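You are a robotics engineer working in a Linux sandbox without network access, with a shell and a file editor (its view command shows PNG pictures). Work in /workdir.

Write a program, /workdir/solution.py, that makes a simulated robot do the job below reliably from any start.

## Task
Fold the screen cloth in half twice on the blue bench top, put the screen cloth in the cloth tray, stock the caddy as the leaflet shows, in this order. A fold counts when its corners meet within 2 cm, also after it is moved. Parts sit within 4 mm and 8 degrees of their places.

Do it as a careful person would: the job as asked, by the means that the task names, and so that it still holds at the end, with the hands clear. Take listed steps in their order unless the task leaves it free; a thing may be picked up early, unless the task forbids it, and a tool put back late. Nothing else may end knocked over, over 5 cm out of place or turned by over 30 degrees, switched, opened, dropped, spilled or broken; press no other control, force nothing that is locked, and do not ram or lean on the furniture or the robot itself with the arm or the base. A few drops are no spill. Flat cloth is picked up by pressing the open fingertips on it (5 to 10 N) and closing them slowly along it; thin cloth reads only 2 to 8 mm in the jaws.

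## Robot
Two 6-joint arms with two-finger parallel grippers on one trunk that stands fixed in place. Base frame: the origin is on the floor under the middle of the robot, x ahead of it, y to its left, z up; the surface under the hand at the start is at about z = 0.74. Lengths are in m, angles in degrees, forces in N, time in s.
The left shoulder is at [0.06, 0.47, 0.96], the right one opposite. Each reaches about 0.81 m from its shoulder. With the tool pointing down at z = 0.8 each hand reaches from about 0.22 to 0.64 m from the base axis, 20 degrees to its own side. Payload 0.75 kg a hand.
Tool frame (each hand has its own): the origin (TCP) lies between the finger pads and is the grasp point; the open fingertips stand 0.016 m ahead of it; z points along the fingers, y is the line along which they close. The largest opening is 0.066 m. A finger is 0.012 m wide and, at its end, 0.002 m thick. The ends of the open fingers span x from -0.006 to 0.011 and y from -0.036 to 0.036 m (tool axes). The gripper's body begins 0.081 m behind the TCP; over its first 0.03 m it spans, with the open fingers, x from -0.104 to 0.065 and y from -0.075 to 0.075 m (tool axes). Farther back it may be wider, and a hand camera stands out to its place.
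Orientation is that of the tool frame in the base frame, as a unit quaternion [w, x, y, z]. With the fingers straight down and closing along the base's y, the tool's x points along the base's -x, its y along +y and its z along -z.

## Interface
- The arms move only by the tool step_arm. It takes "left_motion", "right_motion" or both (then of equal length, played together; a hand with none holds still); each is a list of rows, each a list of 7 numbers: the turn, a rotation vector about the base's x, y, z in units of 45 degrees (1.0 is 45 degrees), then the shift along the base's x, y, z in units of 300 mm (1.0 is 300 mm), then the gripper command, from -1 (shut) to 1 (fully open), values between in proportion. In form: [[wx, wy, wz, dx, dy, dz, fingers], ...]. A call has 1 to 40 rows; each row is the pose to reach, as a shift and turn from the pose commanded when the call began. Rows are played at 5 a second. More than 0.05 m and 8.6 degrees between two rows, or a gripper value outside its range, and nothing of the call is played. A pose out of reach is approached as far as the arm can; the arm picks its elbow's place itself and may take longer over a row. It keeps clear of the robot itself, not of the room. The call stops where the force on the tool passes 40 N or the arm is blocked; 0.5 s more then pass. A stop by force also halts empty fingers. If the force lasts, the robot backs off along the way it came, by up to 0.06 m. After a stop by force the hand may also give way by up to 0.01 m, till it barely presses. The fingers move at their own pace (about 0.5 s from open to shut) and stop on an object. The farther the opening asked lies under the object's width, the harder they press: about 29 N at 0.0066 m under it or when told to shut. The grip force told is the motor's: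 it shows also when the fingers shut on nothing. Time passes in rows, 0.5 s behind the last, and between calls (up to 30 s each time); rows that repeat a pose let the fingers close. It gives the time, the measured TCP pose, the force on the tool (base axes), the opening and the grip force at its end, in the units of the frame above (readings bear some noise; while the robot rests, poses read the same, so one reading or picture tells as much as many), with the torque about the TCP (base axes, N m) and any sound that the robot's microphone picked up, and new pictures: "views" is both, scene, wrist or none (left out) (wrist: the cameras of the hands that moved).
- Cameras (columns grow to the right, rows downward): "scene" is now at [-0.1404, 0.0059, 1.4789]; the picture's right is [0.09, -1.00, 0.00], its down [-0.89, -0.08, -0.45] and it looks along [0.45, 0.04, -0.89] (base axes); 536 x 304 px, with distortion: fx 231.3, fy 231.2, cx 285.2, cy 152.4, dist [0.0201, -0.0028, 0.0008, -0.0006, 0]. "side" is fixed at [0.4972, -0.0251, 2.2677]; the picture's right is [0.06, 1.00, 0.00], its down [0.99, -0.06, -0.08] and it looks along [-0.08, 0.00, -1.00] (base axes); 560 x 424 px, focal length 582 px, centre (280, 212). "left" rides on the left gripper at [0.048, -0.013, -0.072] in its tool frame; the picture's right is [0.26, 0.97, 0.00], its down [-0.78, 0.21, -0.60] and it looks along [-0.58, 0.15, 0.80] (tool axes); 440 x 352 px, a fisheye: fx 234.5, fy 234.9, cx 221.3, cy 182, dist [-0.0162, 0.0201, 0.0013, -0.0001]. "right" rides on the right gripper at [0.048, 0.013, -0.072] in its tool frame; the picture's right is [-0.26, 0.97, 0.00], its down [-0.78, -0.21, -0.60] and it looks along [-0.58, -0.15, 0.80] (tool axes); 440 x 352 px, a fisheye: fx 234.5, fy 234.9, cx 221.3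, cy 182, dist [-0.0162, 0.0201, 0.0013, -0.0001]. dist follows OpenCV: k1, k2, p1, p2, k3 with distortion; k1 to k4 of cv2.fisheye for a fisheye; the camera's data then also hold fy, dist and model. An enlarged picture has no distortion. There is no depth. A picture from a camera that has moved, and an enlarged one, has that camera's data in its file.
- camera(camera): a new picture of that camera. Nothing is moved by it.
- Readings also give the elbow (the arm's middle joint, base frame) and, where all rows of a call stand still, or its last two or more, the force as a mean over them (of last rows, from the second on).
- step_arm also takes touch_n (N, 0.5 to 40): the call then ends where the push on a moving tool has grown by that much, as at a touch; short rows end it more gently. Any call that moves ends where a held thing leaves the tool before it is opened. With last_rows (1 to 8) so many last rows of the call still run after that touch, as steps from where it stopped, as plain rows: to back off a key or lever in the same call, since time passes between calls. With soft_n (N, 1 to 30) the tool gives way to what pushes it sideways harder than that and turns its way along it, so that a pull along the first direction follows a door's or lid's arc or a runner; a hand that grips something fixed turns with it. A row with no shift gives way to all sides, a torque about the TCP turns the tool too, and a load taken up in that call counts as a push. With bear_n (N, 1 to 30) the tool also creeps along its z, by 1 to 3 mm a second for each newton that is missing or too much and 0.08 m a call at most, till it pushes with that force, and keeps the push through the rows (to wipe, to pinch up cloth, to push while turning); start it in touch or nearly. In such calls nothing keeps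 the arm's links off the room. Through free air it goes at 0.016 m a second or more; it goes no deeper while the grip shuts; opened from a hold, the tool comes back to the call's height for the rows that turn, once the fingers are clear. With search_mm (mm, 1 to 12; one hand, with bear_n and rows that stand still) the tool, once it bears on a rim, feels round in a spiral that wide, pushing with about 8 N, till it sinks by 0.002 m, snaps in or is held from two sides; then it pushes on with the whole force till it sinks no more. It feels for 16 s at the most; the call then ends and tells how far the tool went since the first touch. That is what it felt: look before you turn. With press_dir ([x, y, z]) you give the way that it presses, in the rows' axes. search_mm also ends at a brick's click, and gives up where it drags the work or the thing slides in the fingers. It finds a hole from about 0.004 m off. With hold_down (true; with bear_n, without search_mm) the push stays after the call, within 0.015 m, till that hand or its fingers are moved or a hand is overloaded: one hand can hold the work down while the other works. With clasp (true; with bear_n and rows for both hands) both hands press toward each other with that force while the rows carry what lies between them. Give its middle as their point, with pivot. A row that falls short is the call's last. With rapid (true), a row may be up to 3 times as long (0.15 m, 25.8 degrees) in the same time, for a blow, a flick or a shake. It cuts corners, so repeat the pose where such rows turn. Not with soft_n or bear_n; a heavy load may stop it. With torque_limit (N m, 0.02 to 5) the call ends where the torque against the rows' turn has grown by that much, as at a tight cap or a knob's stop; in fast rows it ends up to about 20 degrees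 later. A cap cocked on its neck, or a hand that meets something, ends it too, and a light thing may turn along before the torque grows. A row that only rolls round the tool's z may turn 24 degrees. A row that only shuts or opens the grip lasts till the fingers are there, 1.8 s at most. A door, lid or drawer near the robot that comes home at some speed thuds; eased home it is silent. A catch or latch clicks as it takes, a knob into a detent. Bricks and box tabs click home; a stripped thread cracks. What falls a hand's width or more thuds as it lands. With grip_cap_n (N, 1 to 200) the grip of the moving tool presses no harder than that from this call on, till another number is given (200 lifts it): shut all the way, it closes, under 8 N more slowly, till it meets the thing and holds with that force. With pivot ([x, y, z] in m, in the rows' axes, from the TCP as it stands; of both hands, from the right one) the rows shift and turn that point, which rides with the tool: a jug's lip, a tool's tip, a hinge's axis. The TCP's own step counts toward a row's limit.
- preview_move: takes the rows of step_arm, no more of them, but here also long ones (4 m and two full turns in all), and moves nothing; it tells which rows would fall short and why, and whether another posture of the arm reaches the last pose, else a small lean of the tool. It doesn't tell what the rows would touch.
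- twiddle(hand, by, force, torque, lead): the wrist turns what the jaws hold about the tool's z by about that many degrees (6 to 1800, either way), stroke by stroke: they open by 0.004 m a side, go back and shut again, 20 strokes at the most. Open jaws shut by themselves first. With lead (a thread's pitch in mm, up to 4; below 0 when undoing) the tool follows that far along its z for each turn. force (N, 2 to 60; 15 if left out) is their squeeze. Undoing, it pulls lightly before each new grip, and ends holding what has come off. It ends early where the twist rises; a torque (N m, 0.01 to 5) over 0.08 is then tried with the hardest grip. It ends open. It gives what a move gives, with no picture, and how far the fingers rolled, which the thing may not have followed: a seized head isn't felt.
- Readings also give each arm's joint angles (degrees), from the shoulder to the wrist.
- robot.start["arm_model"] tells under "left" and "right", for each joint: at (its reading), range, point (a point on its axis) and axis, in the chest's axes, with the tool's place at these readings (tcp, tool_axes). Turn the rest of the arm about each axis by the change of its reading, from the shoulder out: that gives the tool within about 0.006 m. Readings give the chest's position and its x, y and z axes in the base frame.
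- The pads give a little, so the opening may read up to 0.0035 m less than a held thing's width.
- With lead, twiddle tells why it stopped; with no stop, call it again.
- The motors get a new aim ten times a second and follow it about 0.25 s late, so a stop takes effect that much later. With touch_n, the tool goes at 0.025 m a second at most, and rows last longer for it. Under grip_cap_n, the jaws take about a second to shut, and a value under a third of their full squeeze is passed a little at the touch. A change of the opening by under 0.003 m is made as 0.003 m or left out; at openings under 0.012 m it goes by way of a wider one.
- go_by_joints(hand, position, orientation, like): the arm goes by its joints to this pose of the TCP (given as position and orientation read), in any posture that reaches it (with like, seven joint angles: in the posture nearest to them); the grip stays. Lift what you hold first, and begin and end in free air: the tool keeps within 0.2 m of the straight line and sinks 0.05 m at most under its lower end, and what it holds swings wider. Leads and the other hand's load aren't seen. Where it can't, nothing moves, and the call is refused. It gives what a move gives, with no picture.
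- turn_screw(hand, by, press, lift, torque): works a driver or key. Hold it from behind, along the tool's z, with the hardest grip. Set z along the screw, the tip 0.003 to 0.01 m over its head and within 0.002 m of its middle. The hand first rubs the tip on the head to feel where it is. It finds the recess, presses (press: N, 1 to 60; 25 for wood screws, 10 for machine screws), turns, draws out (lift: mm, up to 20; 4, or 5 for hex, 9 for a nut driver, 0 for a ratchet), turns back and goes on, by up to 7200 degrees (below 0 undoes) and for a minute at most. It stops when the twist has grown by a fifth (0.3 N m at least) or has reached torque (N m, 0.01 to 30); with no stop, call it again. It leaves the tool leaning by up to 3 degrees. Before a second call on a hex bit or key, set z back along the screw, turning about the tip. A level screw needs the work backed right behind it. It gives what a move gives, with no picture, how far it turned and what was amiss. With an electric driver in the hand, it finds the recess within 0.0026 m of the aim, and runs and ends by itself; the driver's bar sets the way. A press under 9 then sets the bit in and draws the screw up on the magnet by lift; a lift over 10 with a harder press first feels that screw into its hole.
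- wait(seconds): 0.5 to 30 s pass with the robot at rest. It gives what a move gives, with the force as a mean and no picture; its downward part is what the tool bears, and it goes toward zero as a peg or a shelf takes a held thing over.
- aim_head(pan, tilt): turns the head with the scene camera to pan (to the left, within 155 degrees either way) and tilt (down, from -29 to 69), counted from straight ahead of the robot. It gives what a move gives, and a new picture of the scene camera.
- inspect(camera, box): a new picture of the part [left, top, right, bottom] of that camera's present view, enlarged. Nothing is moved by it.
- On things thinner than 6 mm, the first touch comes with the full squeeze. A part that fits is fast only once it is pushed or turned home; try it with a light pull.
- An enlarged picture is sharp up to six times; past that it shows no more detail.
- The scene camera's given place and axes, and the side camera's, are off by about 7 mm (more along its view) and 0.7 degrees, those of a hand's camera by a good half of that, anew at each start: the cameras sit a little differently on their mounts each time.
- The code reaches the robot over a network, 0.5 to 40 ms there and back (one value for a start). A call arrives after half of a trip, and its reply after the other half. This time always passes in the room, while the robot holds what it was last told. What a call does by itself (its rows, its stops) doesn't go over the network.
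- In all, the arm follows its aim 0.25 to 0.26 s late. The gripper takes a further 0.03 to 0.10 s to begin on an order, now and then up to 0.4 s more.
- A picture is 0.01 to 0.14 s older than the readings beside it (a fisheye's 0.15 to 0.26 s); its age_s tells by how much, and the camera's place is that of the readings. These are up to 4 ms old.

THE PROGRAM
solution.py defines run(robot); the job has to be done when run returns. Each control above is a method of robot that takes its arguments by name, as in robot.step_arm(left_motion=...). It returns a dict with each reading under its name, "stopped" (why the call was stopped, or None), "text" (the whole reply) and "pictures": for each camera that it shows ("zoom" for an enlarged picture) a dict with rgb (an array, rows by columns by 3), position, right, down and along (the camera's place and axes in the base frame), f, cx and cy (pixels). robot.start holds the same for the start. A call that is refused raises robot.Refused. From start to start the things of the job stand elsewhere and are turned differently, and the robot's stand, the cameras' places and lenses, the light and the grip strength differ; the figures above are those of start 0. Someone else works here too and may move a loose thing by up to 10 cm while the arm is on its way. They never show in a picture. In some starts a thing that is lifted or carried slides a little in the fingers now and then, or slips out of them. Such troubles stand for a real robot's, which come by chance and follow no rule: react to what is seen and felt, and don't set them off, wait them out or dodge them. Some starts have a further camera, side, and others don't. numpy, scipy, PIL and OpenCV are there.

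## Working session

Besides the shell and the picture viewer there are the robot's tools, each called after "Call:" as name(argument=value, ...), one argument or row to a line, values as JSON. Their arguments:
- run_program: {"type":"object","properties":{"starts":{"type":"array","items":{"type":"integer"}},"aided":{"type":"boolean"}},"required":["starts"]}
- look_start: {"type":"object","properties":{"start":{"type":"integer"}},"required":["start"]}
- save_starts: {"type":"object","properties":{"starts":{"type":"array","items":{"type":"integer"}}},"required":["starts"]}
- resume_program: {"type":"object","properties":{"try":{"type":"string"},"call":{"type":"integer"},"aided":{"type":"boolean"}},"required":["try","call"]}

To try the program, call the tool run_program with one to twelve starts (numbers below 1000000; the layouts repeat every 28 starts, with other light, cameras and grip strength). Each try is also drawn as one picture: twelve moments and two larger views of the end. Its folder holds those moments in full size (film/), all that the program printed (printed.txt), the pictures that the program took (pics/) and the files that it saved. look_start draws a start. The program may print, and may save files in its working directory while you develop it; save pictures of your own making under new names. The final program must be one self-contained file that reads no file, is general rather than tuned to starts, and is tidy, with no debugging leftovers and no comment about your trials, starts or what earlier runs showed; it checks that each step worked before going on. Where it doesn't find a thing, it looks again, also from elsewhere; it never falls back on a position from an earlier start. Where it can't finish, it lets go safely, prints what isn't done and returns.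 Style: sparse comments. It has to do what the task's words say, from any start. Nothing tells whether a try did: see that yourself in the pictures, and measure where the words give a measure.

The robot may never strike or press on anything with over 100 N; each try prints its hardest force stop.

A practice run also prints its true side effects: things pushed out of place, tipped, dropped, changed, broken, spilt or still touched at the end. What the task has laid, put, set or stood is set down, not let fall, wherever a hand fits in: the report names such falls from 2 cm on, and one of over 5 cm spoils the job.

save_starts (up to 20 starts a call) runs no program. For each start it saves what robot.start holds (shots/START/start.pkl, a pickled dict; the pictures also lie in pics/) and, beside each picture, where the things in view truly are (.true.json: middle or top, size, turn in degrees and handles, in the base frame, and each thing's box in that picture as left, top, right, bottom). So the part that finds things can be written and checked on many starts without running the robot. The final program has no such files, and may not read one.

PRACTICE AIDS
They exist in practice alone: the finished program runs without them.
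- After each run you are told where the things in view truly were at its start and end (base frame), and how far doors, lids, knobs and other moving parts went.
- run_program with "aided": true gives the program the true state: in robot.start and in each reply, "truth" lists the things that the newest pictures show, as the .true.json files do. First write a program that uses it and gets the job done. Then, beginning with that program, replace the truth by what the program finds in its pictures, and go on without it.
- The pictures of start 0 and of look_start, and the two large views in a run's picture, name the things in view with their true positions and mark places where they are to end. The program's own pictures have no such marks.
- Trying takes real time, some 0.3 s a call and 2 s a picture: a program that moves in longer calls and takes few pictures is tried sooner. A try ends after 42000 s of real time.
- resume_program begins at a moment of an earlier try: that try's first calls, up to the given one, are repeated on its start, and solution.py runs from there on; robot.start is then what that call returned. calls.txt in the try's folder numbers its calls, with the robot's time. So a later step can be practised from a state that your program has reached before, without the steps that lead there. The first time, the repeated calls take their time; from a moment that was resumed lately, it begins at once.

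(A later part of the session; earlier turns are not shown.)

```bash
cd /workdir; cat src/c_room.py src/c_see.py src/d_bench.py
```

```text
def block(low, high, step=0.016):
    sides = [np.linspace(a, b, int(np.ceil((b - a) / step)) + 1) for a, b in zip(low, high)]
    return np.stack(np.meshgrid(*sides), -1).reshape(-1, 3)


FINGER = np.array([[TIP, 0.006, 0.002], [-0.007, 0.013, 0.012], [-0.027, 0.020, 0.022], [-0.037, 0.024, 0.026],
                   [-0.050, 0.030, 0.028], [-0.075, 0.022, 0.028]])
BODY = {hand: np.vstack([block([-0.022, -0.077, -0.074], [0.022, 0.077, -0.074]),
                         block([-0.037, -0.077, -0.094], [0.033, 0.077, -0.094]),
                         block([0.041, y - 0.014, -0.097], [0.069, y + 0.014, -0.069], 0.028),
                         block([-0.115, -0.022, -0.14], [-0.06, 0.022, -0.097], 0.028),
                         *[at(0.037 * toward(np.arange(0, 360, 45)), z) for z in (-0.12, -0.15, -0.18)]])
        for hand, y in zip(HANDS, (-0.016, 0.016))}


def finger_points(side, gap):
    levels = np.arange(TIP, -0.076, -0.0113)
    wide, thick = (np.interp(-levels, -FINGER[:, 0], FINGER[:, k]) for k in (1, 2))
    return np.vstack([np.c_[PAD_X + x * wide, side * (gap / 2 + y * thick), levels]
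                      for x, y in ((-1, 0.2), (-1, 1), (0, 1), (1, 1), (1, 0.2))])


def hand_points(hand, gap):
    """Points on the hand's outside, in its tool frame."""
    return np.vstack([finger_points(-1, gap), finger_points(1, gap), BODY[hand]])


class Solid:
    """An upright box with rounded corners; without sides it is a cylinder."""

    def __init__(self, centre, top, sides=(0, 0), radius=0.0, angle=0.0):
        self.centre, self.top, self.angle = np.array(centre[:2], float), top, angle
        self.half, self.radius = np.array(sides) / 2, radius

    def distance(self, points):
        out = np.abs(spun(points[..., :2] - self.centre, -self.angle)) - self.half
        beside = norm(np.maximum(out, 0)) + np.minimum(out.max(-1), 0) - self.radius
        above = points[..., 2] - self.top
        return np.hypot(np.maximum(beside, 0), np.maximum(above, 0)) + np.minimum(np.maximum(beside, above), 0)


TRUNK = Solid((0, 0), 0.84, (0.36, 1.4))


def clearance(points, solids):
    return min([0.1] + [solid.distance(points).min() for solid in solids])


def swept(hand, poses, gap):
    points = hand_points(hand, gap)
    return np.vstack([points @ axes(pose).T + pose[:3] for pose in poses])


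FINGER_RIM = np.array([[0.0108, 0.0068, 0.005], [0.0082, 0.0005, TIP], [-0.0023, 0.0, TIP], [-0.0062, 0.001, 0.005]])


def find_tips(views):
    """The outer corners of the two open fingertips: tool points and their pixels."""
    view = views[-1]
    (p, R), (c, C) = view.read_tool, view.given
    light = blur(np.log(np.max([v.rgb.max(2) for v in views], axis=0) + 20), 0.7)
    shifts = np.stack(np.meshgrid(*[np.arange(-24, 24.1, 0.5)] * 2), -1).reshape(-1, 2)
    tips, pixels = [], []
    for side in (-1, 1):
        rim = (FINGER_RIM + [0, view.gap / 2, 0]) * [1, side, 1]
        rim_pixels = view.centre + view.f * view.bend((p + rim @ R.T - c) @ C)
        score = 0
        for a, b in zip(rim_pixels[:-1], rim_pixels[1:]):
            out = left_of(unit(b - a)) * -np.sign(cross2(b - a, rim_pixels.mean(0) - a))
            line = np.linspace(a, b, 10)[1:-1] + shifts[:, None]
            score = score + np.minimum(sample(light, line + 1.2 * out) - sample(light, line - 1.2 * out), 0.8).mean(1)
        if score.max() < 0.8:
            return None
        tips.append(rim[1])
        pixels.append(rim_pixels[1] + shifts[score.argmax()])
    return np.array(tips), np.array(pixels)


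def yellow(rgb):
    r, g, b = np.moveaxis(rgb, -1, 0)
    return (g - b > 0.2 * g + 12) & (g > 0.64 * r) & (g < 1.08 * r) & (r > 0.42 * np.percentile(r, 97))


def blue(rgb):
    r, g, b = np.moveaxis(rgb, -1, 0)
    return (b - r > 0.3 * b + 6) & (b > 1.1 * g) & (g > 1.1 * r)


def pale(rgb):
    return (np.ptp(rgb, axis=-1) < 0.22 * rgb.max(-1)) & (rgb.max(-1) > 0.45 * np.percentile(rgb.max(-1), 97))


def largest(mask):
    count, labels, stats, _ = cv2.connectedComponentsWithStats(mask.astype(np.uint8))
    return labels == 1 + stats[1:, cv2.CC_STAT_AREA].argmax() if count > 1 else np.zeros_like(mask, bool)


def cloth_rim(view, ground=blue):
    """Pixels where the cloth borders on what it lies on, and their outward directions."""
    rgb = blur(view.rgb, 0.8)
    contours = cv2.findContours(yellow(rgb).astype(np.uint8), cv2.RETR_EXTERNAL, cv2.CHAIN_APPROX_NONE)[0]
    if not contours:
        return np.zeros((0, 2)), np.zeros((0, 2))
    least = max(map(cv2.contourArea, contours)) / 12
    rims = [gaussian_filter1d(c[:, 0].astype(float), 1.5, axis=0, mode="wrap") for c in contours if cv2.contourArea(c) >= least]
    rim = np.vstack(rims)
    out = left_of(unit(np.vstack([np.roll(r, -3, 0) - np.roll(r, 3, 0) for r in rims])))
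    steps = np.arange(-4, 4.1, 0.25)
    across = sample(rgb[..., 0] - rgb[..., 2], rim[:, None] + out[:, None] * steps[:, None])
    inner, outer = across[:, :4].mean(1, keepdims=True), across[:, -4:].mean(1, keepdims=True)
    share = np.clip((across - outer) / np.maximum(inner - outer, 1), 0, 1).mean(1)
    good = (sample(ground(rgb).astype(np.float32), rim + 4 * out) > 0.9) & view.shows(rim, 6)
    return (rim + out * (8.25 * share - 4.125)[:, None])[good], out[good]


def rim_on_bench(view, pixels, out):
    points = view.ground(pixels, CLOTH_Z)
    along = unit(view.ground(pixels + left_of(out), CLOTH_Z) - points)
    normals = left_of(along)
    return points, normals * np.sign((normals * (view.ground(pixels + out, CLOTH_Z) - points)).sum(1))[:, None]


def match_rim(rig, view, scene):
    """Ties a hand camera to the scene camera by the cloth's rim; False if they do not agree."""
    calibration = rig.calibration
    scene_pixels, scene_out = cloth_rim(scene)
    pixels, out = cloth_rim(view)
    if min(len(pixels), len(scene_pixels)) < 60:
        return False
    known, known_normals = rim_on_bench(calibration.place(scene), scene_pixels, scene_out)
    keep = np.linspace(0, len(pixels) - 1, 60).astype(int)
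    pixels, out = pixels[keep], out[keep]
    tree = cKDTree(np.c_[known, 0.04 * known_normals])
    before = calibration.x.copy(), list(calibration.terms)
    for reach, spread in ((0.06, 0.02), (0.025, 0.008), (0.012, 0.003)):
        points, normals = rim_on_bench(calibration.place(view), pixels, out)
        distance, nearest = tree.query(np.c_[points, 0.04 * normals])
        good = distance < reach
        if good.sum() < 20:
            calibration.x, calibration.terms = before
            return False
        calibration.terms = list(before[1])
        calibration.add_shared(view, pixels[good], scene, scene_pixels[nearest[good]], CLOTH_Z, spread,
                               known_normals[nearest[good]])
        calibration.solve(2)
    calibration.place(scene)
    return True


def quad_corners(points, normals):
    """Corners, anticlockwise, of the square rim, of which one side may be hidden; None if more is."""
    if len(points) < 40:
        return None
    outs = toward(np.degrees(np.angle(np.exp(4j * np.radians(bearing(normals))).sum())) / 4 + np.array([0, 90, 180, 270]))
    sides = [points[normals @ out > 0.85] for out in outs]
    sides = [side[np.abs(side @ out - np.median(side @ out)) < 0.02] if len(side) else side for side, out in zip(sides, outs)]
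    seen = [len(side) > 8 and np.ptp(side @ left_of(out)) > 0.1 for side, out in zip(sides, outs)]
    if sum(seen) < 3:
        return None
    sides = [sides[k] if seen[k] else sides[k - 2] + outs[k] * (CLOTH_SIDE - 0.002) for k in range(4)]
    corners = []
    for pair in ((0, 1), (1, 2), (2, 3), (3, 0)):
        corner = sum(outs[k] * np.median(sides[k] @ outs[k]) for k in pair)
        for _ in range(2):
            lines = []
            for k in pair:
                far = norm(sides[k] - corner)
                near = sides[k][far <= max(0.07, far.min() + 0.06, np.sort(far)[5])].astype(np.float32)
                dx, dy, x, y = cv2.fitLine(near, cv2.DIST_L1, 0, 1e-4, 1e-3)[:, 0]
                lines.append(([-dy, dx], dx * y - dy * x))
            corner = np.linalg.lstsq(*map(np.array, zip(*lines)), rcond=None)[0]
        corners.append(corner)
    return np.array(corners, float)


PARK = {"left": np.array([0.35, 0.52, 1.04, 0, 0, 0]), "right": np.array([0.32, -0.6, 1.04, 0, 0, 0])}
LOOKOUTS = np.array([[0.27, -0.3, 1.0, 0, -5, 0], [0.33, -0.52, 1.0, 60, 0, 0], [0.36, -0.1, 1.0, -70, 0, 0]])
RIGHT_SIDE = np.array([[0.17, -0.66], [0.74, 0.14]])
LEFT_SIDE = np.array([[0.17, 0.05], [0.72, 0.74]])
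TRAY_SIDE, TRAY_TOP = 0.22, BENCH + 0.025


class Frame:
    """Plane axes: u at an angle from the base's x, v to its left."""

    def __init__(self, origin, angle):
        self.origin, self.angle = np.array(origin[:2], float), angle
        self.u = toward(angle)
        self.v = left_of(self.u)

    def xy(self, s, t=0.0):
        return self.origin + np.multiply.outer(s, self.u) + np.multiply.outer(t, self.v)

    def local(self, xy):
        return spun(np.asarray(xy)[..., :2] - self.origin, -self.angle)


def between(a, b, share):
    return Frame(a.origin + (b.origin - a.origin) * share, a.angle + (b.angle - a.angle) * share)


def area(low, high, z=BENCH):
    return block([*low, z], [*high, z], 9)


def around(xy, half):
    return area(xy - half, xy + half)


def go(rig, paths, gaps=None, **options):
    if not rig.move(paths, gaps, **options):
        raise Failed("an arm was held up on its way")


def park(rig, *hands):
    paths = {}
    for hand in hands:
        pose = rig.pose(hand)
        paths[hand] = [raised(pose, max(0, BENCH + 0.21 - pose[2])), PARK[hand]]
    go(rig, paths, pace=0.04)


def find_tray(view, step=0.002):
    pale = sum(likeness(view, shade) for shade in ("white", "grey")) + yellow(view.rgb)
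    plan, xy = plan_view(pale.astype(np.float32), view, *LEFT_SIDE, TRAY_TOP - 0.008, step)
    for outline in cv2.findContours(grown(grown(plan > 0.3, 2), -2).astype(np.uint8), cv2.RETR_EXTERNAL, cv2.CHAIN_APPROX_SIMPLE)[0]:
        middle, sides, angle = cv2.minAreaRect(outline)
        if (np.abs(np.array(sides) * step - TRAY_SIDE - 0.012) < 0.022).all() and cv2.contourArea(outline) > 0.88 * np.prod(sides):
            return Frame(LEFT_SIDE[0] + np.array(middle[::-1]) * step, (45 - angle) % 90 - 45)
    return None


def find_edge(view):
    """From which x on the bench top is seen."""
    plan, xy = plan_view(likeness(view, "bench"), view, (0.17, LEFT_SIDE[0, 1]), (0.4, 0.55), BENCH, 0.002)
    return xy[((plan > 0.2).mean(1) > 0.3).argmax(), 0, 0]


def caddy_at(place):
    return Solid(place[:2], CADDY_TOP, (0.24, 0.125), angle=place[2])


class Backdrop:
    """The large things at the back of the bench, which lean away from their outline in a scene picture."""

    def __init__(self, view):
        free = likeness(view, "bench") + yellow(view.rgb)
        plan, xy = plan_view(free.astype(np.float32), view, (0.56, -0.2), (0.8, 0.2), BENCH, 0.004)
        self.outline = cKDTree(np.vstack([xy[grown(grown(plan < 0.1, -8), 8)], [9, 9]]))

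    def distance(self, points):
        return self.outline.query(points[..., :2], distance_upper_bound=0.1)[0] + 0.5 * (points[..., 2] - BENCH) - 0.006


class Bench:
    """Where the things were last seen; parts holds the feet of those that stand on the bench."""

    def __init__(self, rig):
        self.rig, self.parts, self.seated, self.caddy, self.tray, self.edge = rig, {}, [], None, None, None

    def hole(self, part):
        return at(self.caddy[:2] + spun(part.hole, self.caddy[2]), HOLE_FLOOR)

    def solids(self, but=()):
        tray = Solid(self.tray.origin, TRAY_TOP, (TRAY_SIDE, TRAY_SIDE), angle=self.tray.angle)
        feet = [(part, foot) for part, foot in self.parts.items() if part not in but] + [(part, self.hole(part)) for part in self.seated]
        return [TRUNK, caddy_at(self.caddy), tray] + [solid for part, foot in feet for solid in part.solids(foot)]

    def see_tray(self):
        for pan in (0, 25):
            self.rig.aim_head(pan, 50)
            view = self.rig.zoom(area(*LEFT_SIDE))
            self.tray, self.edge = find_tray(view), find_edge(view)
            note("tray", self, view)
            if self.tray is not None:
                return self.rig.aim_head(0, 50)
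        raise Failed("the cloth tray is not to be seen")

    def survey(self, held=None):
        """Finds the caddy and the standing parts, from more sides as long as one is missing."""
        park(self.rig, "right")
        self.rig.aim_head(0, 50)
        views, wanted = [self.rig.zoom(area(*RIGHT_SIDE, BENCH + 0.04))], [part for part in PARTS if part not in self.seated + [held]]
        for pose in LOOKOUTS:
            go(self.rig, {"right": pose}, rest=2, pace=0.04)
            views.append(self.rig.wrist("right"))
            self.caddy, sure = find_caddy(views, *RIGHT_SIDE)
            found = {part: find_standing(part, views, *RIGHT_SIDE, self.solids(PARTS)) for part in wanted}
            self.parts = {part: foot for part, (foot, evidence) in found.items() if evidence > 0.4}
            note("parts", self, sure, found, views)
            if sure > 0.1 - 0.008 * len(self.seated) and len(self.parts) == len(wanted):
                return

    def is_disturbed(self, view):
        """Whether a hand camera sees a standing part away from its place."""
        found = [(find_standing(part, [view], foot[:2] - 0.11, foot[:2] + 0.11, self.solids([part])), foot) for part, foot in self.parts.items()]
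        note("others", " ".join("%.2f/%.0f" % (sure, 1000 * norm(now - foot)) for (now, sure), foot in found))
        return any(sure > 0.6 and norm(now - foot) > 0.03 for (now, sure), foot in found)


def see_cloth(rig):
    """An enlarged picture of the cloth."""
    for pan in (0, 20, -20):
        rig.aim_head(pan, 50)
        whole = rig.scene()
        plan, xy = plan_view(yellow(whole.rgb).astype(np.float32), whole, (0.17, -0.4), (0.8, 0.5), BENCH, 0.005)
        points = xy[largest(plan > 0.5)]
        if len(points) > 400:
            return rig.zoom(area(points.min(0) - 0.04, points.max(0) + 0.04))
    raise Failed("the screen cloth is not to be seen")


def corners_in(rig, view):
    """The spread cloth's corners: far left, near left, near right, far right."""
    corners = quad_corners(*rim_on_bench(rig.calibration.place(view), *cloth_rim(view)))
    if corners is None:
        raise Failed("the screen cloth does not lie spread out")
    return corners


def has_moved(rig, before, now):
    """Whether the cloth's rim, as far as it is seen now, has left its place."""
    (known, known_normals), (points, normals) = (rim_on_bench(rig.calibration.place(view), *cloth_rim(view)) for view in (before, now))
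    return len(points) > 40 and np.mean(cKDTree(np.c_[known, 0.02 * known_normals]).query(np.c_[points, 0.02 * normals])[0] > 0.008) > 0.3


def calibrate(rig, hand, side):
    """Ties a hand to the scene camera by looking at the cloth from four sides."""
    arm = rig.arms[hand]
    for _ in range(3):
        scene, views = see_cloth(rig), []
        middle = corners_in(rig, scene).mean(0)
        for back, aside, z, twist, tilt, roll in ((0.01, 0.19, 0.92, -10, 0, 0), (0.12, 0.16, 0.99, -25, 10, 8),
                                                  (0.13, 0.1, 0.91, 30, 0, -8), (0.19, -0.04, 0.96, -15, 12, 0)):
            out = np.array([max(0.27, middle[0] - back), middle[1] + side * aside]) - arm.shoulder[:2]
            xy = arm.shoulder[:2] + unit(out) * min(norm(out), 0.55)
            go(rig, {hand: np.r_[xy, z, bearing(middle - xy) + side * twist, tilt, side * roll]}, rest=2, pace=0.04)
            views.append(rig.wrist(hand))
        park(rig, hand)
        tips = find_tips(views)
        if tips is not None and not has_moved(rig, scene, rig.zoom(around(middle, 0.25))):
            rig.calibration.add_tips(views[-1], *tips)
            if sum(match_rim(rig, view, scene) for view in views) >= 3:
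                return
    raise Failed(f"the {hand} hand's camera does not agree with the head's")
```

```bash
cd /workdir; cat src/e_parts.py; sed -n 1,250p src/c_things.py
```

```text
TRAVEL = BENCH + 0.148
GRIP = 20
TILTS, HEADINGS = np.meshgrid(np.arange(-15, 46, 5.0), np.arange(-160, 161, 10.0), indexing="ij")


def holding(part, foot, heading, tilt):
    return np.r_[foot + UP * part.hold - axes([0, 0, 0, heading, tilt, 0])[:, 0] * PAD_X, heading, tilt, 0]


def postures(bench, part, foot, play):
    """For each tilt, the best pose for holding a standing part, and its merit: its clearance, less tolls."""
    arm = bench.rig.arms["right"]
    angles = np.c_[arm.outward(foot) + HEADINGS.ravel(), -TILTS.ravel()]
    R = Rotation.from_euler("ZY", angles, degrees=True).as_matrix() * [-1, 1, -1]
    tcp = foot + UP * part.hold - R[..., 0] * PAD_X
    points = tcp[:, None] + hand_points("right", part.opening(play)) @ R.transpose(0, 2, 1)
    room = np.full(len(R), 0.012)
    for solid in bench.solids([part]) + [Solid((0, 0), BENCH, (9, 9)), Solid(arm.shoulder, 1.1, radius=0.1)]:
        if solid.distance(at(foot, BENCH)) < 0.16:
            room = np.minimum(room, solid.distance(points).min(1))
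    toll = np.zeros(len(R))
    for lift in (0, 0.11):
        wrist = tcp + UP * lift - R[..., 2] * arm.hand_length - arm.shoulder
        out = unit(wrist[:, :2])
        droop = np.arctan2(wrist[:, 2], norm(wrist[:, :2])) - np.arccos(np.minimum(norm(wrist) / 0.605, 1))
        forward = (R[:, :2, 2] * out).sum(1)
        straight, bent_up = forward * np.cos(droop) + R[:, 2, 2] * np.sin(droop), R[:, 2, 2] * np.cos(droop) - forward * np.sin(droop)
        toll = np.max([toll, norm(wrist) - Arm.REACH + 0.004, 0.17 - norm(wrist[:, :2]), 0.3 * (straight - 0.94), 0.1 * (bent_up + 0.1)], axis=0)
    merit = (room - 2 * toll).reshape(TILTS.shape) - 3e-6 * TILTS ** 2 - 1.2e-7 * HEADINGS ** 2
    return [holding(part, foot, arm.outward(foot) + HEADINGS[0, k], tilt) for k, tilt in zip(merit.argmax(1), TILTS[:, 0])], merit.max(1)


def travel(rig, goal, height, gaps=None):
    """Leads the right hand straight up to a height, and along it till it is over a pose."""
    go(rig, {"right": [raised(pose, max(0, height - pose[2])) for pose in (rig.pose("right"), goal)]}, gaps, rest=2)


def release(rig, gap):
    rig.grip({"right": gap}, rows=2, rest=1, grip_cap_n=200)
    pose = rig.pose("right")
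    go(rig, {"right": raised(pose, max(0.005, TRAVEL - pose[2]))}, pace=0.015, rest=2)


def free_spot(bench, part, near, needed=None):
    """A place to stand a part, near a point and clear of the needed points."""
    spots = block([max(bench.edge + 0.04, 0.27), -0.56, BENCH], [0.58, -0.05, BENCH], 0.015)
    room = [solid.distance(spots) for solid in bench.solids([part])] + [np.full(len(spots), 0.07)]
    if needed is not None:
        room.append(cKDTree(needed[needed[:, 2] < BENCH + part.height + 0.02, :2]).query(spots[:, :2])[0] - 0.01)
    return spots[(np.min(room, axis=0) - 0.03 * norm(spots - near)).argmax()]


class Errand:
    """Taking a part somewhere with the right hand; once it is held, foot and axis place it in the tool's frame."""

    def __init__(self, bench, part):
        self.rig, self.bench, self.part = bench.rig, bench, part
        self.foot = self.axis = self.row = None
        self.rows_tried, self.suspicious = [], True

    def holds(self):
        return self.foot is not None and self.rig.gap("right") > 0.6 * self.part.opening(0)

    def look(self):
        if not self.holds():
            raise Failed(f"the {self.part.name} slipped out of the hand")
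        return self.rig.wrist("right")

    def pick(self, goal):
        rig, part = self.rig, self.part
        if part not in self.bench.parts:
            raise Failed(f"the {part.name} is not to be seen standing")
        near = self.bench.parts[part]
        (poses, here), (_, there) = postures(self.bench, part, near, 0.018), postures(self.bench, part, goal, 0.008)
        tried = sum(0.005 * (np.abs(np.arange(len(here)) - row) < 2) for row in self.rows_tried)
        self.row = (np.minimum(here, there) + 0.3 * (here + there) - tried).argmax()
        self.rows_tried.append(self.row)
        pose = poses[self.row]
        note("---", part.name, pose[3:5], here[self.row] * 1000, there[self.row] * 1000)
        travel(rig, pose, TRAVEL, {"right": part.opening(0.018)})
        view = rig.wrist("right")
        starts = [find_standing(part, [view], near[:2] - 0.02, near[:2] + 0.02)[0], *near + at(block([-0.005] * 2 + [0], [0.005] * 2 + [0], 0.005), 0)]
        foot, share = max((fit_standing(part, view, start) for start in starts), key=lambda fit: fit[1])
        foot = at(foot, BENCH)
        note("stand", part, (foot - near) * 1000, share, part.evidence([view], foot))
        if share < 0.15 or part.evidence([view], foot) < 0.35:
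            raise Failed(f"the {part.name} does not stay in its place")
        if self.suspicious and self.bench.is_disturbed(view):
            self.suspicious = False
            raise Failed(f"the things round the {part.name} do not stay in place")
        pose = holding(part, foot, *pose[3:5])
        go(rig, {"right": [raised(pose, TRAVEL - pose[2] - 0.008), pose]}, pace=0.014)
        foot, share = fit_standing(part, rig.wrist("right"), foot)
        pose = holding(part, foot, *pose[3:5])
        note("down", part, (pose - rig.pose("right"))[:3] * 1000, share)
        if share < 0.2:
            raise Failed(f"the {part.name} is not between the fingers")
        if norm(pose[:3] - rig.pose("right")[:3]) > 0.002:
            go(rig, {"right": pose}, pace=0.004)
        pose = rig.pose("right")
        self.foot, self.axis = (foot - pose[:3]) @ axes(pose) * [1, 0, 1], unit(axes(pose)[2] * [1, 0, 1])
        rig.grip({"right": 0.0}, rows=3, rest=2, grip_cap_n=GRIP)
        note("gap", rig.gap("right") * 1000, rig.reading["right_grip_force"])
        del self.bench.parts[part]

    def seen(self, view, slide=0.0, swing=0.0, above=-1.0):
        """The held part's foot and axis by its edges, and the share of them found; the search may begin slid and swung."""
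        p, R = view.tool
        axis = turn([0, np.radians(swing), 0]) @ self.axis
        foot = self.foot + self.axis * self.part.hold - axis * (self.part.hold + slide)
        foot, axis, share = fit_part(self.part, view, p + R @ foot, R @ axis, R.T * [[0.002], [0.001], [0.0015]],
                                     R.T[:2] * np.radians([[1.0], [2.0]]), (0.004, 0.002, 0.0012), above)
        return (foot - p) @ R, axis @ R, share

    def has_slid(self, view):
        foot, _, share = self.seen(view, above=0.02)
        note("slid", self.part, (foot - self.foot) * 1000, share)
        return norm(foot - self.foot) > 0.003

    def bring(self, goal):
        """Carries the part over a point and sees how it sits in the hand; gives the pose to leave it in, and the picture."""
        poses, merits = postures(self.bench, self.part, goal, 0.008)
        if merits[self.row] < -0.006:
            raise Failed(f"there is no room to leave the {self.part.name}")
        travel(self.rig, poses[self.row], BENCH + 0.125 + self.part.hold)
        view = self.look()
        fits = [self.seen(view, slide, swing) for slide in (0, 0.005, 0.01) for swing in (0, -6, 6)]
        best = max(fits, key=lambda fit: fit[2] + 0.1 * (fit is fits[0]))
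        note("held", self.part, (best[0] - self.foot) * 1000, np.degrees(view.tool[1] @ best[1])[:2], " ".join("%.0f" % (100 * f[2]) for f in fits))
        self.foot, self.axis, _ = best
        return poses[self.row], view

    def upright(self, foot, like):
        """The pose, near another, in which the held part stands upright on a point."""
        R = axes(like)
        lean = np.cross(R @ self.axis, UP)
        R = turn(lean * np.clip(2 - np.radians(3) / (norm(lean) + 1e-9), 0, 1)) @ R
        return pose_of(foot - R @ self.foot, R)

    def see_hole(self, view, reaches):
        """The middle of the part's ring; None if the caddy is not in its place."""
        holes, shares = fit_caddy(view, self.bench.caddy, reaches)
        note("rings", shares * 100)
        if np.sort(shares)[-2] < 0.2 and shares[PARTS.index(self.part)] < 0.45:
            return None
        angle, shift = rigid_fit(np.array([part.hole for part in PARTS]), holes[:, :2])
        self.bench.caddy = np.r_[shift, angle]
        return holes[PARTS.index(self.part)]

    def enter(self, hole, like):
        """Lines the part up and dips it into its hole; gives the pose reached, or None if something was amiss."""
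        rig = self.rig
        go(rig, {"right": [self.upright(hole + UP * height, like) for height in (max(0.03, rig.pose("right")[2] - like[2] - 0.045), 0.01)]}, pace=0.015)
        for height in (0.007, 0.006, None):
            view = self.look()
            hole = self.see_hole(view, (0.004, 0.002, 0.0015))
            if hole is None or self.has_slid(view):
                return None
            off = view.tool[0] + view.tool[1] @ self.foot - hole
            note("over", self.part, off * 1000)
            if norm(off[:2]) < 0.001 or height is None:
                break
            go(rig, {"right": self.upright(hole + UP * height, like)}, pace=0.015)
        pose = self.upright(hole - UP * 0.006, like)
        arrived = rig.move({"right": pose}, pace=0.004) and rig.pose("right")[2] < pose[2] + 0.0025
        note("in", self.part, (rig.pose("right") - pose)[:3] * 1000, rig.reading["right_force"])
        return pose if arrived and not self.has_slid(self.look()) else None

    def insert(self):
        rig, bench, part = self.rig, self.bench, self.part
        self.pick(bench.hole(part))
        for _ in range(5):
            like, view = self.bring(bench.hole(part))
            hole = self.see_hole(view, (0.008, 0.004, 0.002, 0.0015))
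            pose = None if hole is None else self.enter(hole, like)
            if hole is None:
                bench.survey(part)
            elif pose is not None:
                go(rig, {"right": raised(pose, -0.0165)}, pace=0.006)
                note("seat", part, (rig.pose("right") - raised(pose, -0.0165))[:3] * 1000, rig.reading["right_force"])
                self.foot = None
                release(rig, part.opening(0.008))
                view = rig.wrist("right")
                self.see_hole(view, (0.004, 0.002, 0.0015))
                foot, _, share = fit_part(part, view, bench.hole(part), UP, np.diag([0.001, 0.001, 0.003]), [], (0.004, 0.002, 0.0015), 0.03)
                note("left", part, (foot - bench.hole(part)) * 1000, share, part.evidence([view], bench.hole(part)))
                return bench.seated.append(part)
        raise Failed(f"the {part.name} does not go into its hole")

    def set_down(self, spot):
        pose = self.upright(spot, self.bring(spot)[0])
        go(self.rig, {"right": [raised(pose, 0.03), raised(pose, 0.006)]}, pace=0.015)
        self.rig.press({"right": pose}, 3)
        self.foot, self.bench.parts[self.part] = None, spot
        release(self.rig, self.part.opening(0.012))

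    def set_aside(self, needed):
        spot = free_spot(self.bench, self.part, self.bench.parts.get(self.part, PARK["right"][:3]), needed)
        self.pick(spot)
        self.set_down(spot)

    def persist(self, work, *details):
        """Does the work; where it goes wrong, the hand is freed and it begins again with a new look."""
        for last in (False, False, False, True):
            try:
                return work(self, *details)
            except Failed as trouble:
                note("trouble", self.part, trouble)
                if self.holds():
                    self.set_down(free_spot(self.bench, self.part, self.rig.pose("right")[:3]))
                self.foot = None
                release(self.rig, self.part.opening(0.018))
                if last:
                    raise trouble
                self.bench.survey()


# Log red over green, log blue over green, log brightness over the bench's; then their spreads.
SHADES = {"bench": (-0.41, 0.33, -0.1, 0.11, 0.1, 0.45), "black": (0.0, 0.03, -0.9, 0.08, 0.08, 0.33),
          "grey": (-0.04, 0.06, -0.35, 0.08, 0.08, 0.45), "white": (-0.02, 0.0, 0.25, 0.08, 0.07, 0.42),
          "teal": (-1.05, 0.05, -0.2, 0.3, 0.1, 0.6), "green": (-0.76, -0.42, -0.4, 0.2, 0.2, 0.6),
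          "orange": (0.6, -0.85, 0.1, 0.13, 0.25, 0.6), "pink": (0.38, 0.18, 0.1, 0.13, 0.09, 0.55),
          "purple": (0.32, 0.7, -0.2, 0.17, 0.17, 0.6), "red": (0.95, 0.1, -0.1, 0.25, 0.14, 0.6)}
BENCH_TONE = np.array([-0.39, 0.325, 0])
CADDY_TOP = BENCH + 0.0288
HOLE_FLOOR = BENCH + 0.005
RING = 0.0045


def unhidden(view):
    """The pixels that neither the robot's plate nor the fingers cover."""
    grid = np.stack(np.meshgrid(*[np.arange(4, n + 4, 8) for n in view.size]), -1)
    behind = view.ground(grid, TRUNK.top)[..., 0] if view.p[2] > TRUNK.top else np.ones(grid.shape[:2])
    mask = (cv2.resize(behind, None, fx=8, fy=8)[:view.size[1], :view.size[0]] > TRUNK.half[0] + 0.005).astype(np.uint8)
    if view.owner != "scene":
        p, R = view.tool
        for side in (-1, 1):
            points = finger_points(side, view.gap)
            for level in np.arange(TIP, -0.04, -0.0113):
                pixels = view.pixel(p + points[np.abs(points[:, 2] - level + 0.006) < 0.008] @ R.T)
                cv2.fillConvexPoly(mask, cv2.convexHull(np.clip(pixels, -4000, 4000).astype(np.int32)), 0)
    return grown(mask, -2).astype(np.float32)


def likeness(view, shade):
    """How well each pixel shows a shade, from 0 to 1; "any" tells which pixels count.

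    The bench is the colour standard, and it tints what lies in shadow.
    """
    if not view.likeness:
        r, g, b = np.moveaxis(np.log(blur(view.rgb, 0.6) + 12), -1, 0)
        seen = np.stack([r - g, b - g, np.maximum(np.maximum(r, g), b)], -1)
        bench = (np.abs(seen[..., :2] - BENCH_TONE[:2]) < 0.2).all(-1)
        seen -= np.median(seen[bench], axis=0) - BENCH_TONE if bench.mean() > 0.03 else [0, 0, np.log(135)]
        view.likeness["any"] = unhidden(view)
        for name, s in SHADES.items():
            off = seen - s[:3]
            if name != "bench":
                tint = np.clip(off @ BENCH_TONE / (BENCH_TONE @ BENCH_TONE), 0, np.clip(0.15 - 0.5 * off[..., 2], 0, 0.4))
                off -= tint[..., None] * BENCH_TONE
            far = ((off / s[3:]) ** 2).sum(-1)
            view.likeness[name] = np.exp(-far ** 1.5 / 6).astype(np.float32) * view.likeness["any"]
    return view.likeness[shade]


def facing(eye, axis):
    """Axes of a round thing: toward the eye, sideways, along it."""
    side = unit(np.cross(axis, eye))
    return np.stack([np.cross(side, axis), side, np.broadcast_to(axis, side.shape)], -2)


class Part:
    """A round thing: its hole in the caddy, where it is held, and its outline as height, radius, shade; all in mm."""

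    def __init__(self, name, hole, hold, *outline):
        self.name, self.hole, self.hold, self.shade = name, np.array(hole) / 1000, hold / 1000, outline[0][2]
        self.levels, self.radii = np.array([point[:2] for point in outline]).T / 1000
        self.shades = [point[2] for point in outline]
        self.height, self.radius = self.levels[-1], self.radii[0]
        self.ring = self.radius + 0.0015 + RING / 2
        self.bands = []
        for k in range(1, len(outline)):
            if k == 1 or self.shades[k] != self.shades[k - 1]:
                self.bands.append((self.shades[k], []))
            (r0, r1), (z0, z1) = self.radii[k - 1:k + 1], self.levels[k - 1:k + 1]
            count = int(np.hypot(r1 - r0, z1 - z0) / 0.014) + 1
            for share in (np.arange(count) + 0.5) / count:
                r, z = r0 + (r1 - r0) * share, z0 + (z1 - z0) * share
                for c, s in toward(np.array([-52, 0, 52] + [130, -130] * int(r1 == 0))):
                    self.bands[-1][1].append((r * c, r * s, z, (z1 - z0) * c * r / count, (r0 - r1) * r / count))
        for side in (-1, 1):
            self.bands.append(("bench", [(0, side * (self.radius + 0.005), z, 1e-4, 5e-5) for z in np.linspace(0.1, 0.9, 4) * self.height]))
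        self.bands.append(("bench", [(self.radius + 0.006, 0, 0, 1e-4, 1e-4), (-max(self.radii[-2], 0.01) - 0.006, 0, self.height, 1e-4, 1e-4)]))

    def width(self, z):
        return 2 * np.interp(z, self.levels, self.radii)

    def evidence(self, views, feet, axis=UP):
        """How well the pictures bear out that the part is there, from 0 to 1; every band has to fit."""
        eyes = [unit(view.p - feet - axis * self.height / 2) for view in views]
        frames = [facing(eye, axis) for eye in eyes]
        total = weights = 0
        for shade, marks in self.bands:
            marks, fit, seen, area = np.array(marks), 0, 0, 1e-9
            for view, eye, frame in zip(views, eyes, frames):
                pixels = view.pixel(feet[..., None, :] + marks[:, :3] @ frame)
                shown = np.maximum((frame[..., ::2, :] * eye[..., None, :]).sum(-1) @ marks[:, 3:].T, 0)
                fit = fit + (sample(likeness(view, shade), pixels) * shown).sum(-1)
                seen = seen + (sample(likeness(view, "any"), pixels) * shown).sum(-1)
                area = area + shown.sum(-1)
            least = 0.25 if shade == "bench" else 0.04
            total = total + np.sqrt(area) * np.log(least + (1 - least) * (fit + 0.02 * area) / (seen + 0.1 * area))
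            weights = weights + np.sqrt(area)
        return np.exp(total / weights)

    def edges(self, eye, foot, axis):
        """The visible edges: points from the foot, ways out of the shade and along the edge, and the shades."""
        frame = facing(eye - foot, axis)
        eye = frame @ (eye - foot)
        found, hidden_below = [], 2
        for k in range(1, len(self.levels)):
            (r0, r1), (z0, z1), shade = self.radii[k - 1:k + 1], self.levels[k - 1:k + 1], self.shades[k]
            hidden = (r0 + (r1 - r0) / (z1 - z0 + 1e-6) * (eye[2] - z0)) / eye[0]
            if z1 - z0 > 0.005 and abs(hidden) < 0.8:
                for z in np.arange(z0 + 0.002, z1, 0.004):
                    for c, s in toward(np.degrees(np.arccos(hidden)) * np.array([-1, 1])):
                        found.append((shade, [c * self.width(z) / 2, s * self.width(z) / 2, z], [c, s, 0], [(r1 - r0) * c, (r1 - r0) * s, z1 - z0]))
            for c, s in toward(np.arange(0, 360, 7.5 if k == 1 else 15)) if r0 > 0.006 else ():
                if c > hidden + max(0.35, 0.004 / eye[0]) and (c < hidden_below or shade != self.shades[k - 1]):
                    found.append((shade, [r0 * c, r0 * s, z0], unit([(r0 - r1) * c, (r0 - r1) * s, z0 - z1]), [-s, c, 0]))
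            hidden_below = hidden
        shades, *vectors = map(np.array, zip(*found))
        sight = vectors[0][:, None] + (eye - vectors[0])[:, None] * np.linspace(0.02, 0.6, 30)[:, None]
        free = ((norm(sight[..., :2]) > self.width(sight[..., 2]) / 2 - 0.0005) | (sight[..., 2] > self.height)).all(1)
        return *(v[free] @ frame for v in vectors), shades[free]

    def opening(self, play):
        return self.width(self.hold - 0.008) + play

    def solids(self, foot):
        """The standing part as a stack of cylinders."""
        steps = [k for k in range(len(self.levels) - 1) if self.radii[k] > self.radii[k + 1:].max() + 0.0015]
        return [Solid(foot, foot[2] + (self.levels[k] + self.levels[k + 1]) / 2, radius=self.radii[k:].max()) for k in steps]


# In the leaflet's order.
PARTS = [
    Part("screen spray", (-28.9, 31), 66, (0, 16, "teal"), (43, 16, "teal"), (66, 16, "white"), (78.5, 16, "teal"),
         (81.5, 11, "teal"), (93, 11, "white"), (93, 7, "white"), (108, 7, "white"), (108, 0, "white")),
    Part("solvent bottle", (-88.2, 31), 58, (0, 19, "white"), (38.5, 19, "white"), (61, 19, "black"), (69, 19, "white"),
         (80, 10, "white"), (92.5, 10, "black"), (92.5, 5, "black"), (106, 2, "black"), (106, 0, "black")),
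    Part("air blower", (86.65, 31), 46, (0, 22, "orange"), (44, 22, "orange"), (55, 19.2, "orange"), (64, 13, "orange"),
         (69, 7.5, "orange"), (108, 2, "black"), (108, 0, "black")),
    Part("finger cot tube", (25.4, 31), 58, (0, 14.5, "grey"), (32, 14.5, "grey"), (54.6, 14.5, "white"), (60, 14.5, "grey"),
         (70, 15, "black"), (70, 0, "black")),
    Part("sticker tub", (86.65, -34.5), 50, (0, 17.5, "pink"), (49.4, 17.5, "pink"), (58, 18, "white"), (58, 0, "white")),
    Part("inspection torch", (25.4, -34.5), 78, (0, 11.5, "purple"), (64.5, 11.5, "purple"), (72, 14, "purple"), (84, 14, "black"),
         (84, 11, "black"), (84, 0, "grey")),
    Part("lens brush", (-28.9, -34.5), 47, (0, 10.5, "red"), (49.6, 10.5, "red"), (52, 7.5, "red"), (62, 6.5, "any"),
         (80, 9, "black"), (80, 0, "black")),
    Part("swab tube", (-88.2, -34.5), 72, (0, 13, "green"), (41, 13, "green"), (64, 13, "white"), (74, 13, "green"),
         (86, 13.5, "white"), (86, 0, "white"))]


def climb(score, start, steps, rounds=3):
    """The best place near a start, by grids that get finer."""
    grid = np.stack(np.meshgrid(*[np.arange(-2, 3)] * len(steps)), -1).reshape(-1, len(steps))
    for k in range(rounds):
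        places = start + grid * steps / 2 ** k
        scores = score(places)
        start = places[scores.argmax()]
    return start, scores.max()


def find_standing(part, views, low, high, solids=()):
    """The likeliest foot of a standing part between two corners and beside some solids, and how sure that is."""
    def score(xy):
        return part.evidence(views, at(xy, BENCH))
    places = block([*low, BENCH], [*high, BENCH], 0.005)
    for solid in solids:
        places = places[solid.distance(places + 0.02 * UP) > 0.005]
    best = places[np.argsort(-score(places))[:5], :2]
    xy, sure = max((climb(score, xy, [0.003] * 2) for xy in best), key=lambda found: found[1])
    return at(xy, BENCH), sure


def fit_edges(view, place, freedoms, outs, alongs, shades, reaches):
    """Moves a model, place(change), till its edges lie on the picture's; a change of 1 is a likely one."""
    change, tones = np.zeros(freedoms), np.log(blur(view.rgb, 0.8) + 30)
    for reach in reaches:
        points = place(change)
        pixels, scale = view.pixel(points), view.f[0] / norm(points - view.p).mean()
        normals = left_of(unit(view.pixel(points + 0.001 * unit(alongs)) - pixels))
        normals *= np.sign((normals * (view.pixel(points + 0.001 * outs) - pixels)).sum(1))[:, None]
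        steps, half = np.arange(-reach * scale - 0.5, reach * scale + 0.6, 0.25), max(1.5, 0.0008 * scale)
        line = pixels[:, None] + normals[:, None] * steps[:, None]

        def drop(image, by):
            return sample(image, line - by * normals[:, None]) - sample(image, line + by * normals[:, None])
        fits = sum(drop(likeness(view, shade), half) * (shades == shade)[:, None] for shade in set(shades))
        response = np.sqrt(np.maximum(fits, 0)) * norm(drop(tones, 0.7)) * (sample(likeness(view, "any"), line + half * normals[:, None]) > 0.9)
        best = response.argmax(1)
        good = (fits[np.arange(len(best)), best] > 0.15) & (response.max(1) > 0.03) & (best > 0) & (best < len(steps) - 1)
        found, noise = line[np.arange(len(best)), best], max(0.4, 0.15 * reach * scale)

        def miss(x):
            d = ((view.pixel(place(x)) - found) * normals).sum(1)[good] / noise
            return np.r_[0.5 * np.sign(d) * np.sqrt(np.log1p(d * d)), x]
        change = least_squares(miss, change, method="lm").x
    return change, good & (np.abs(((view.pixel(place(change)) - found) * normals).sum(1)) < 2 * noise)


def fit_part(part, view, foot, axis, ways, turns, reaches, above=-1.0):
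    """The part's foot and axis by its edges, and the share of them found; it may shift along ways and turn about its hold."""
    edges = part.edges(view.p, foot, axis)
    points, outs, alongs, shades = (column[edges[0] @ axis > above] for column in edges)
    ways, turns, hold = np.reshape(ways, (-1, 3)), np.reshape(turns, (-1, 3)), axis * part.hold

    def place(change, points=points):
        return foot + hold + change[:len(ways)] @ ways + (points - hold) @ turn(change[len(ways):] @ turns).T
    change, found = fit_edges(view, place, len(ways) + len(turns), outs, alongs, shades, reaches)
    foot, top = place(change, np.array([[0, 0, 0], axis]))
    return foot, top - foot, found.mean()


def fit_caddy(view, caddy, reaches):
    """The middles of the holes by the edges of their rings, and the share of each ring found."""
    holes = at(caddy[:2] + spun([part.hole for part in PARTS], caddy[2]), CADDY_TOP)
    ways, middle = at(toward(np.arange(0, 360, 15)), 0), holes.mean(0)
    rows = [(hole + way * (part.ring + side * RING / 2), side * way, np.cross(UP, way), part.shade)
            for hole, part in zip(holes, PARTS) for way in ways for side in (-1, 1)]
    points, outs, alongs, shades = map(np.array, zip(*rows))

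    def place(change, points=points):
        return middle + change[:3] * [0.006, 0.006, 0.003] + (points - middle) @ turn(change[3:] * np.radians([0.8, 0.8, 3])).T
    change, found = fit_edges(view, place, 6, outs, alongs, shades, reaches)
    return place(change, holes), found.reshape(len(PARTS), -1).mean(1)


def plan_view(image, view, low, high, z, step):
    """A picture redrawn on a level, rows along x and columns along y."""
    xy = np.stack(np.meshgrid(*[np.arange(a, b, step) for a, b in zip(low, high)], indexing="ij"), -1)
    return sample(image, view.pixel(at(xy, z))), xy


def find_caddy(views, low, high, step=0.002):
    """The caddy's middle and angle by its coloured rings, and how sure that is."""
    offsets = np.arange(-17, 18) * step
    distance, rings = np.hypot(*np.meshgrid(offsets, offsets)), []
    for part in PARTS:
        plans, xy = zip(*[plan_view(likeness(view, part.shade), view, low, high, CADDY_TOP, step) for view in views])
        on, off = np.abs(distance - part.ring) < 0.002, np.abs(np.abs(distance - part.ring) - 0.006) < 0.002
        rings.append(blur(np.maximum(cv2.filter2D(np.mean(plans, axis=0), -1, on / on.sum() - off / off.sum()), 0), 0.8))

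    def score(places):
        return np.mean([sample(ring, ((places[:, :2] + spun(part.hole, places[:, 2]) - low) / step)[:, ::-1])
                        for part, ring in zip(PARTS, rings)], axis=0)
    angles = np.arange(0, 360, 1.5)
    places = np.vstack([np.c_[xy[0].reshape(-1, 2)[ring.argmax()] - spun(part.hole, angles), angles] for part, ring in zip(PARTS, rings)])
    return climb(score, places[score(places).argmax()], [0.002, 0.002, 1.0], 4)


def fit_standing(part, view, foot):
    foot, _, share = fit_part(part, view, foot, UP, np.diag([0.004, 0.004, 0.002]), [], (0.005, 0.0025, 0.0015))
    return foot, share
```

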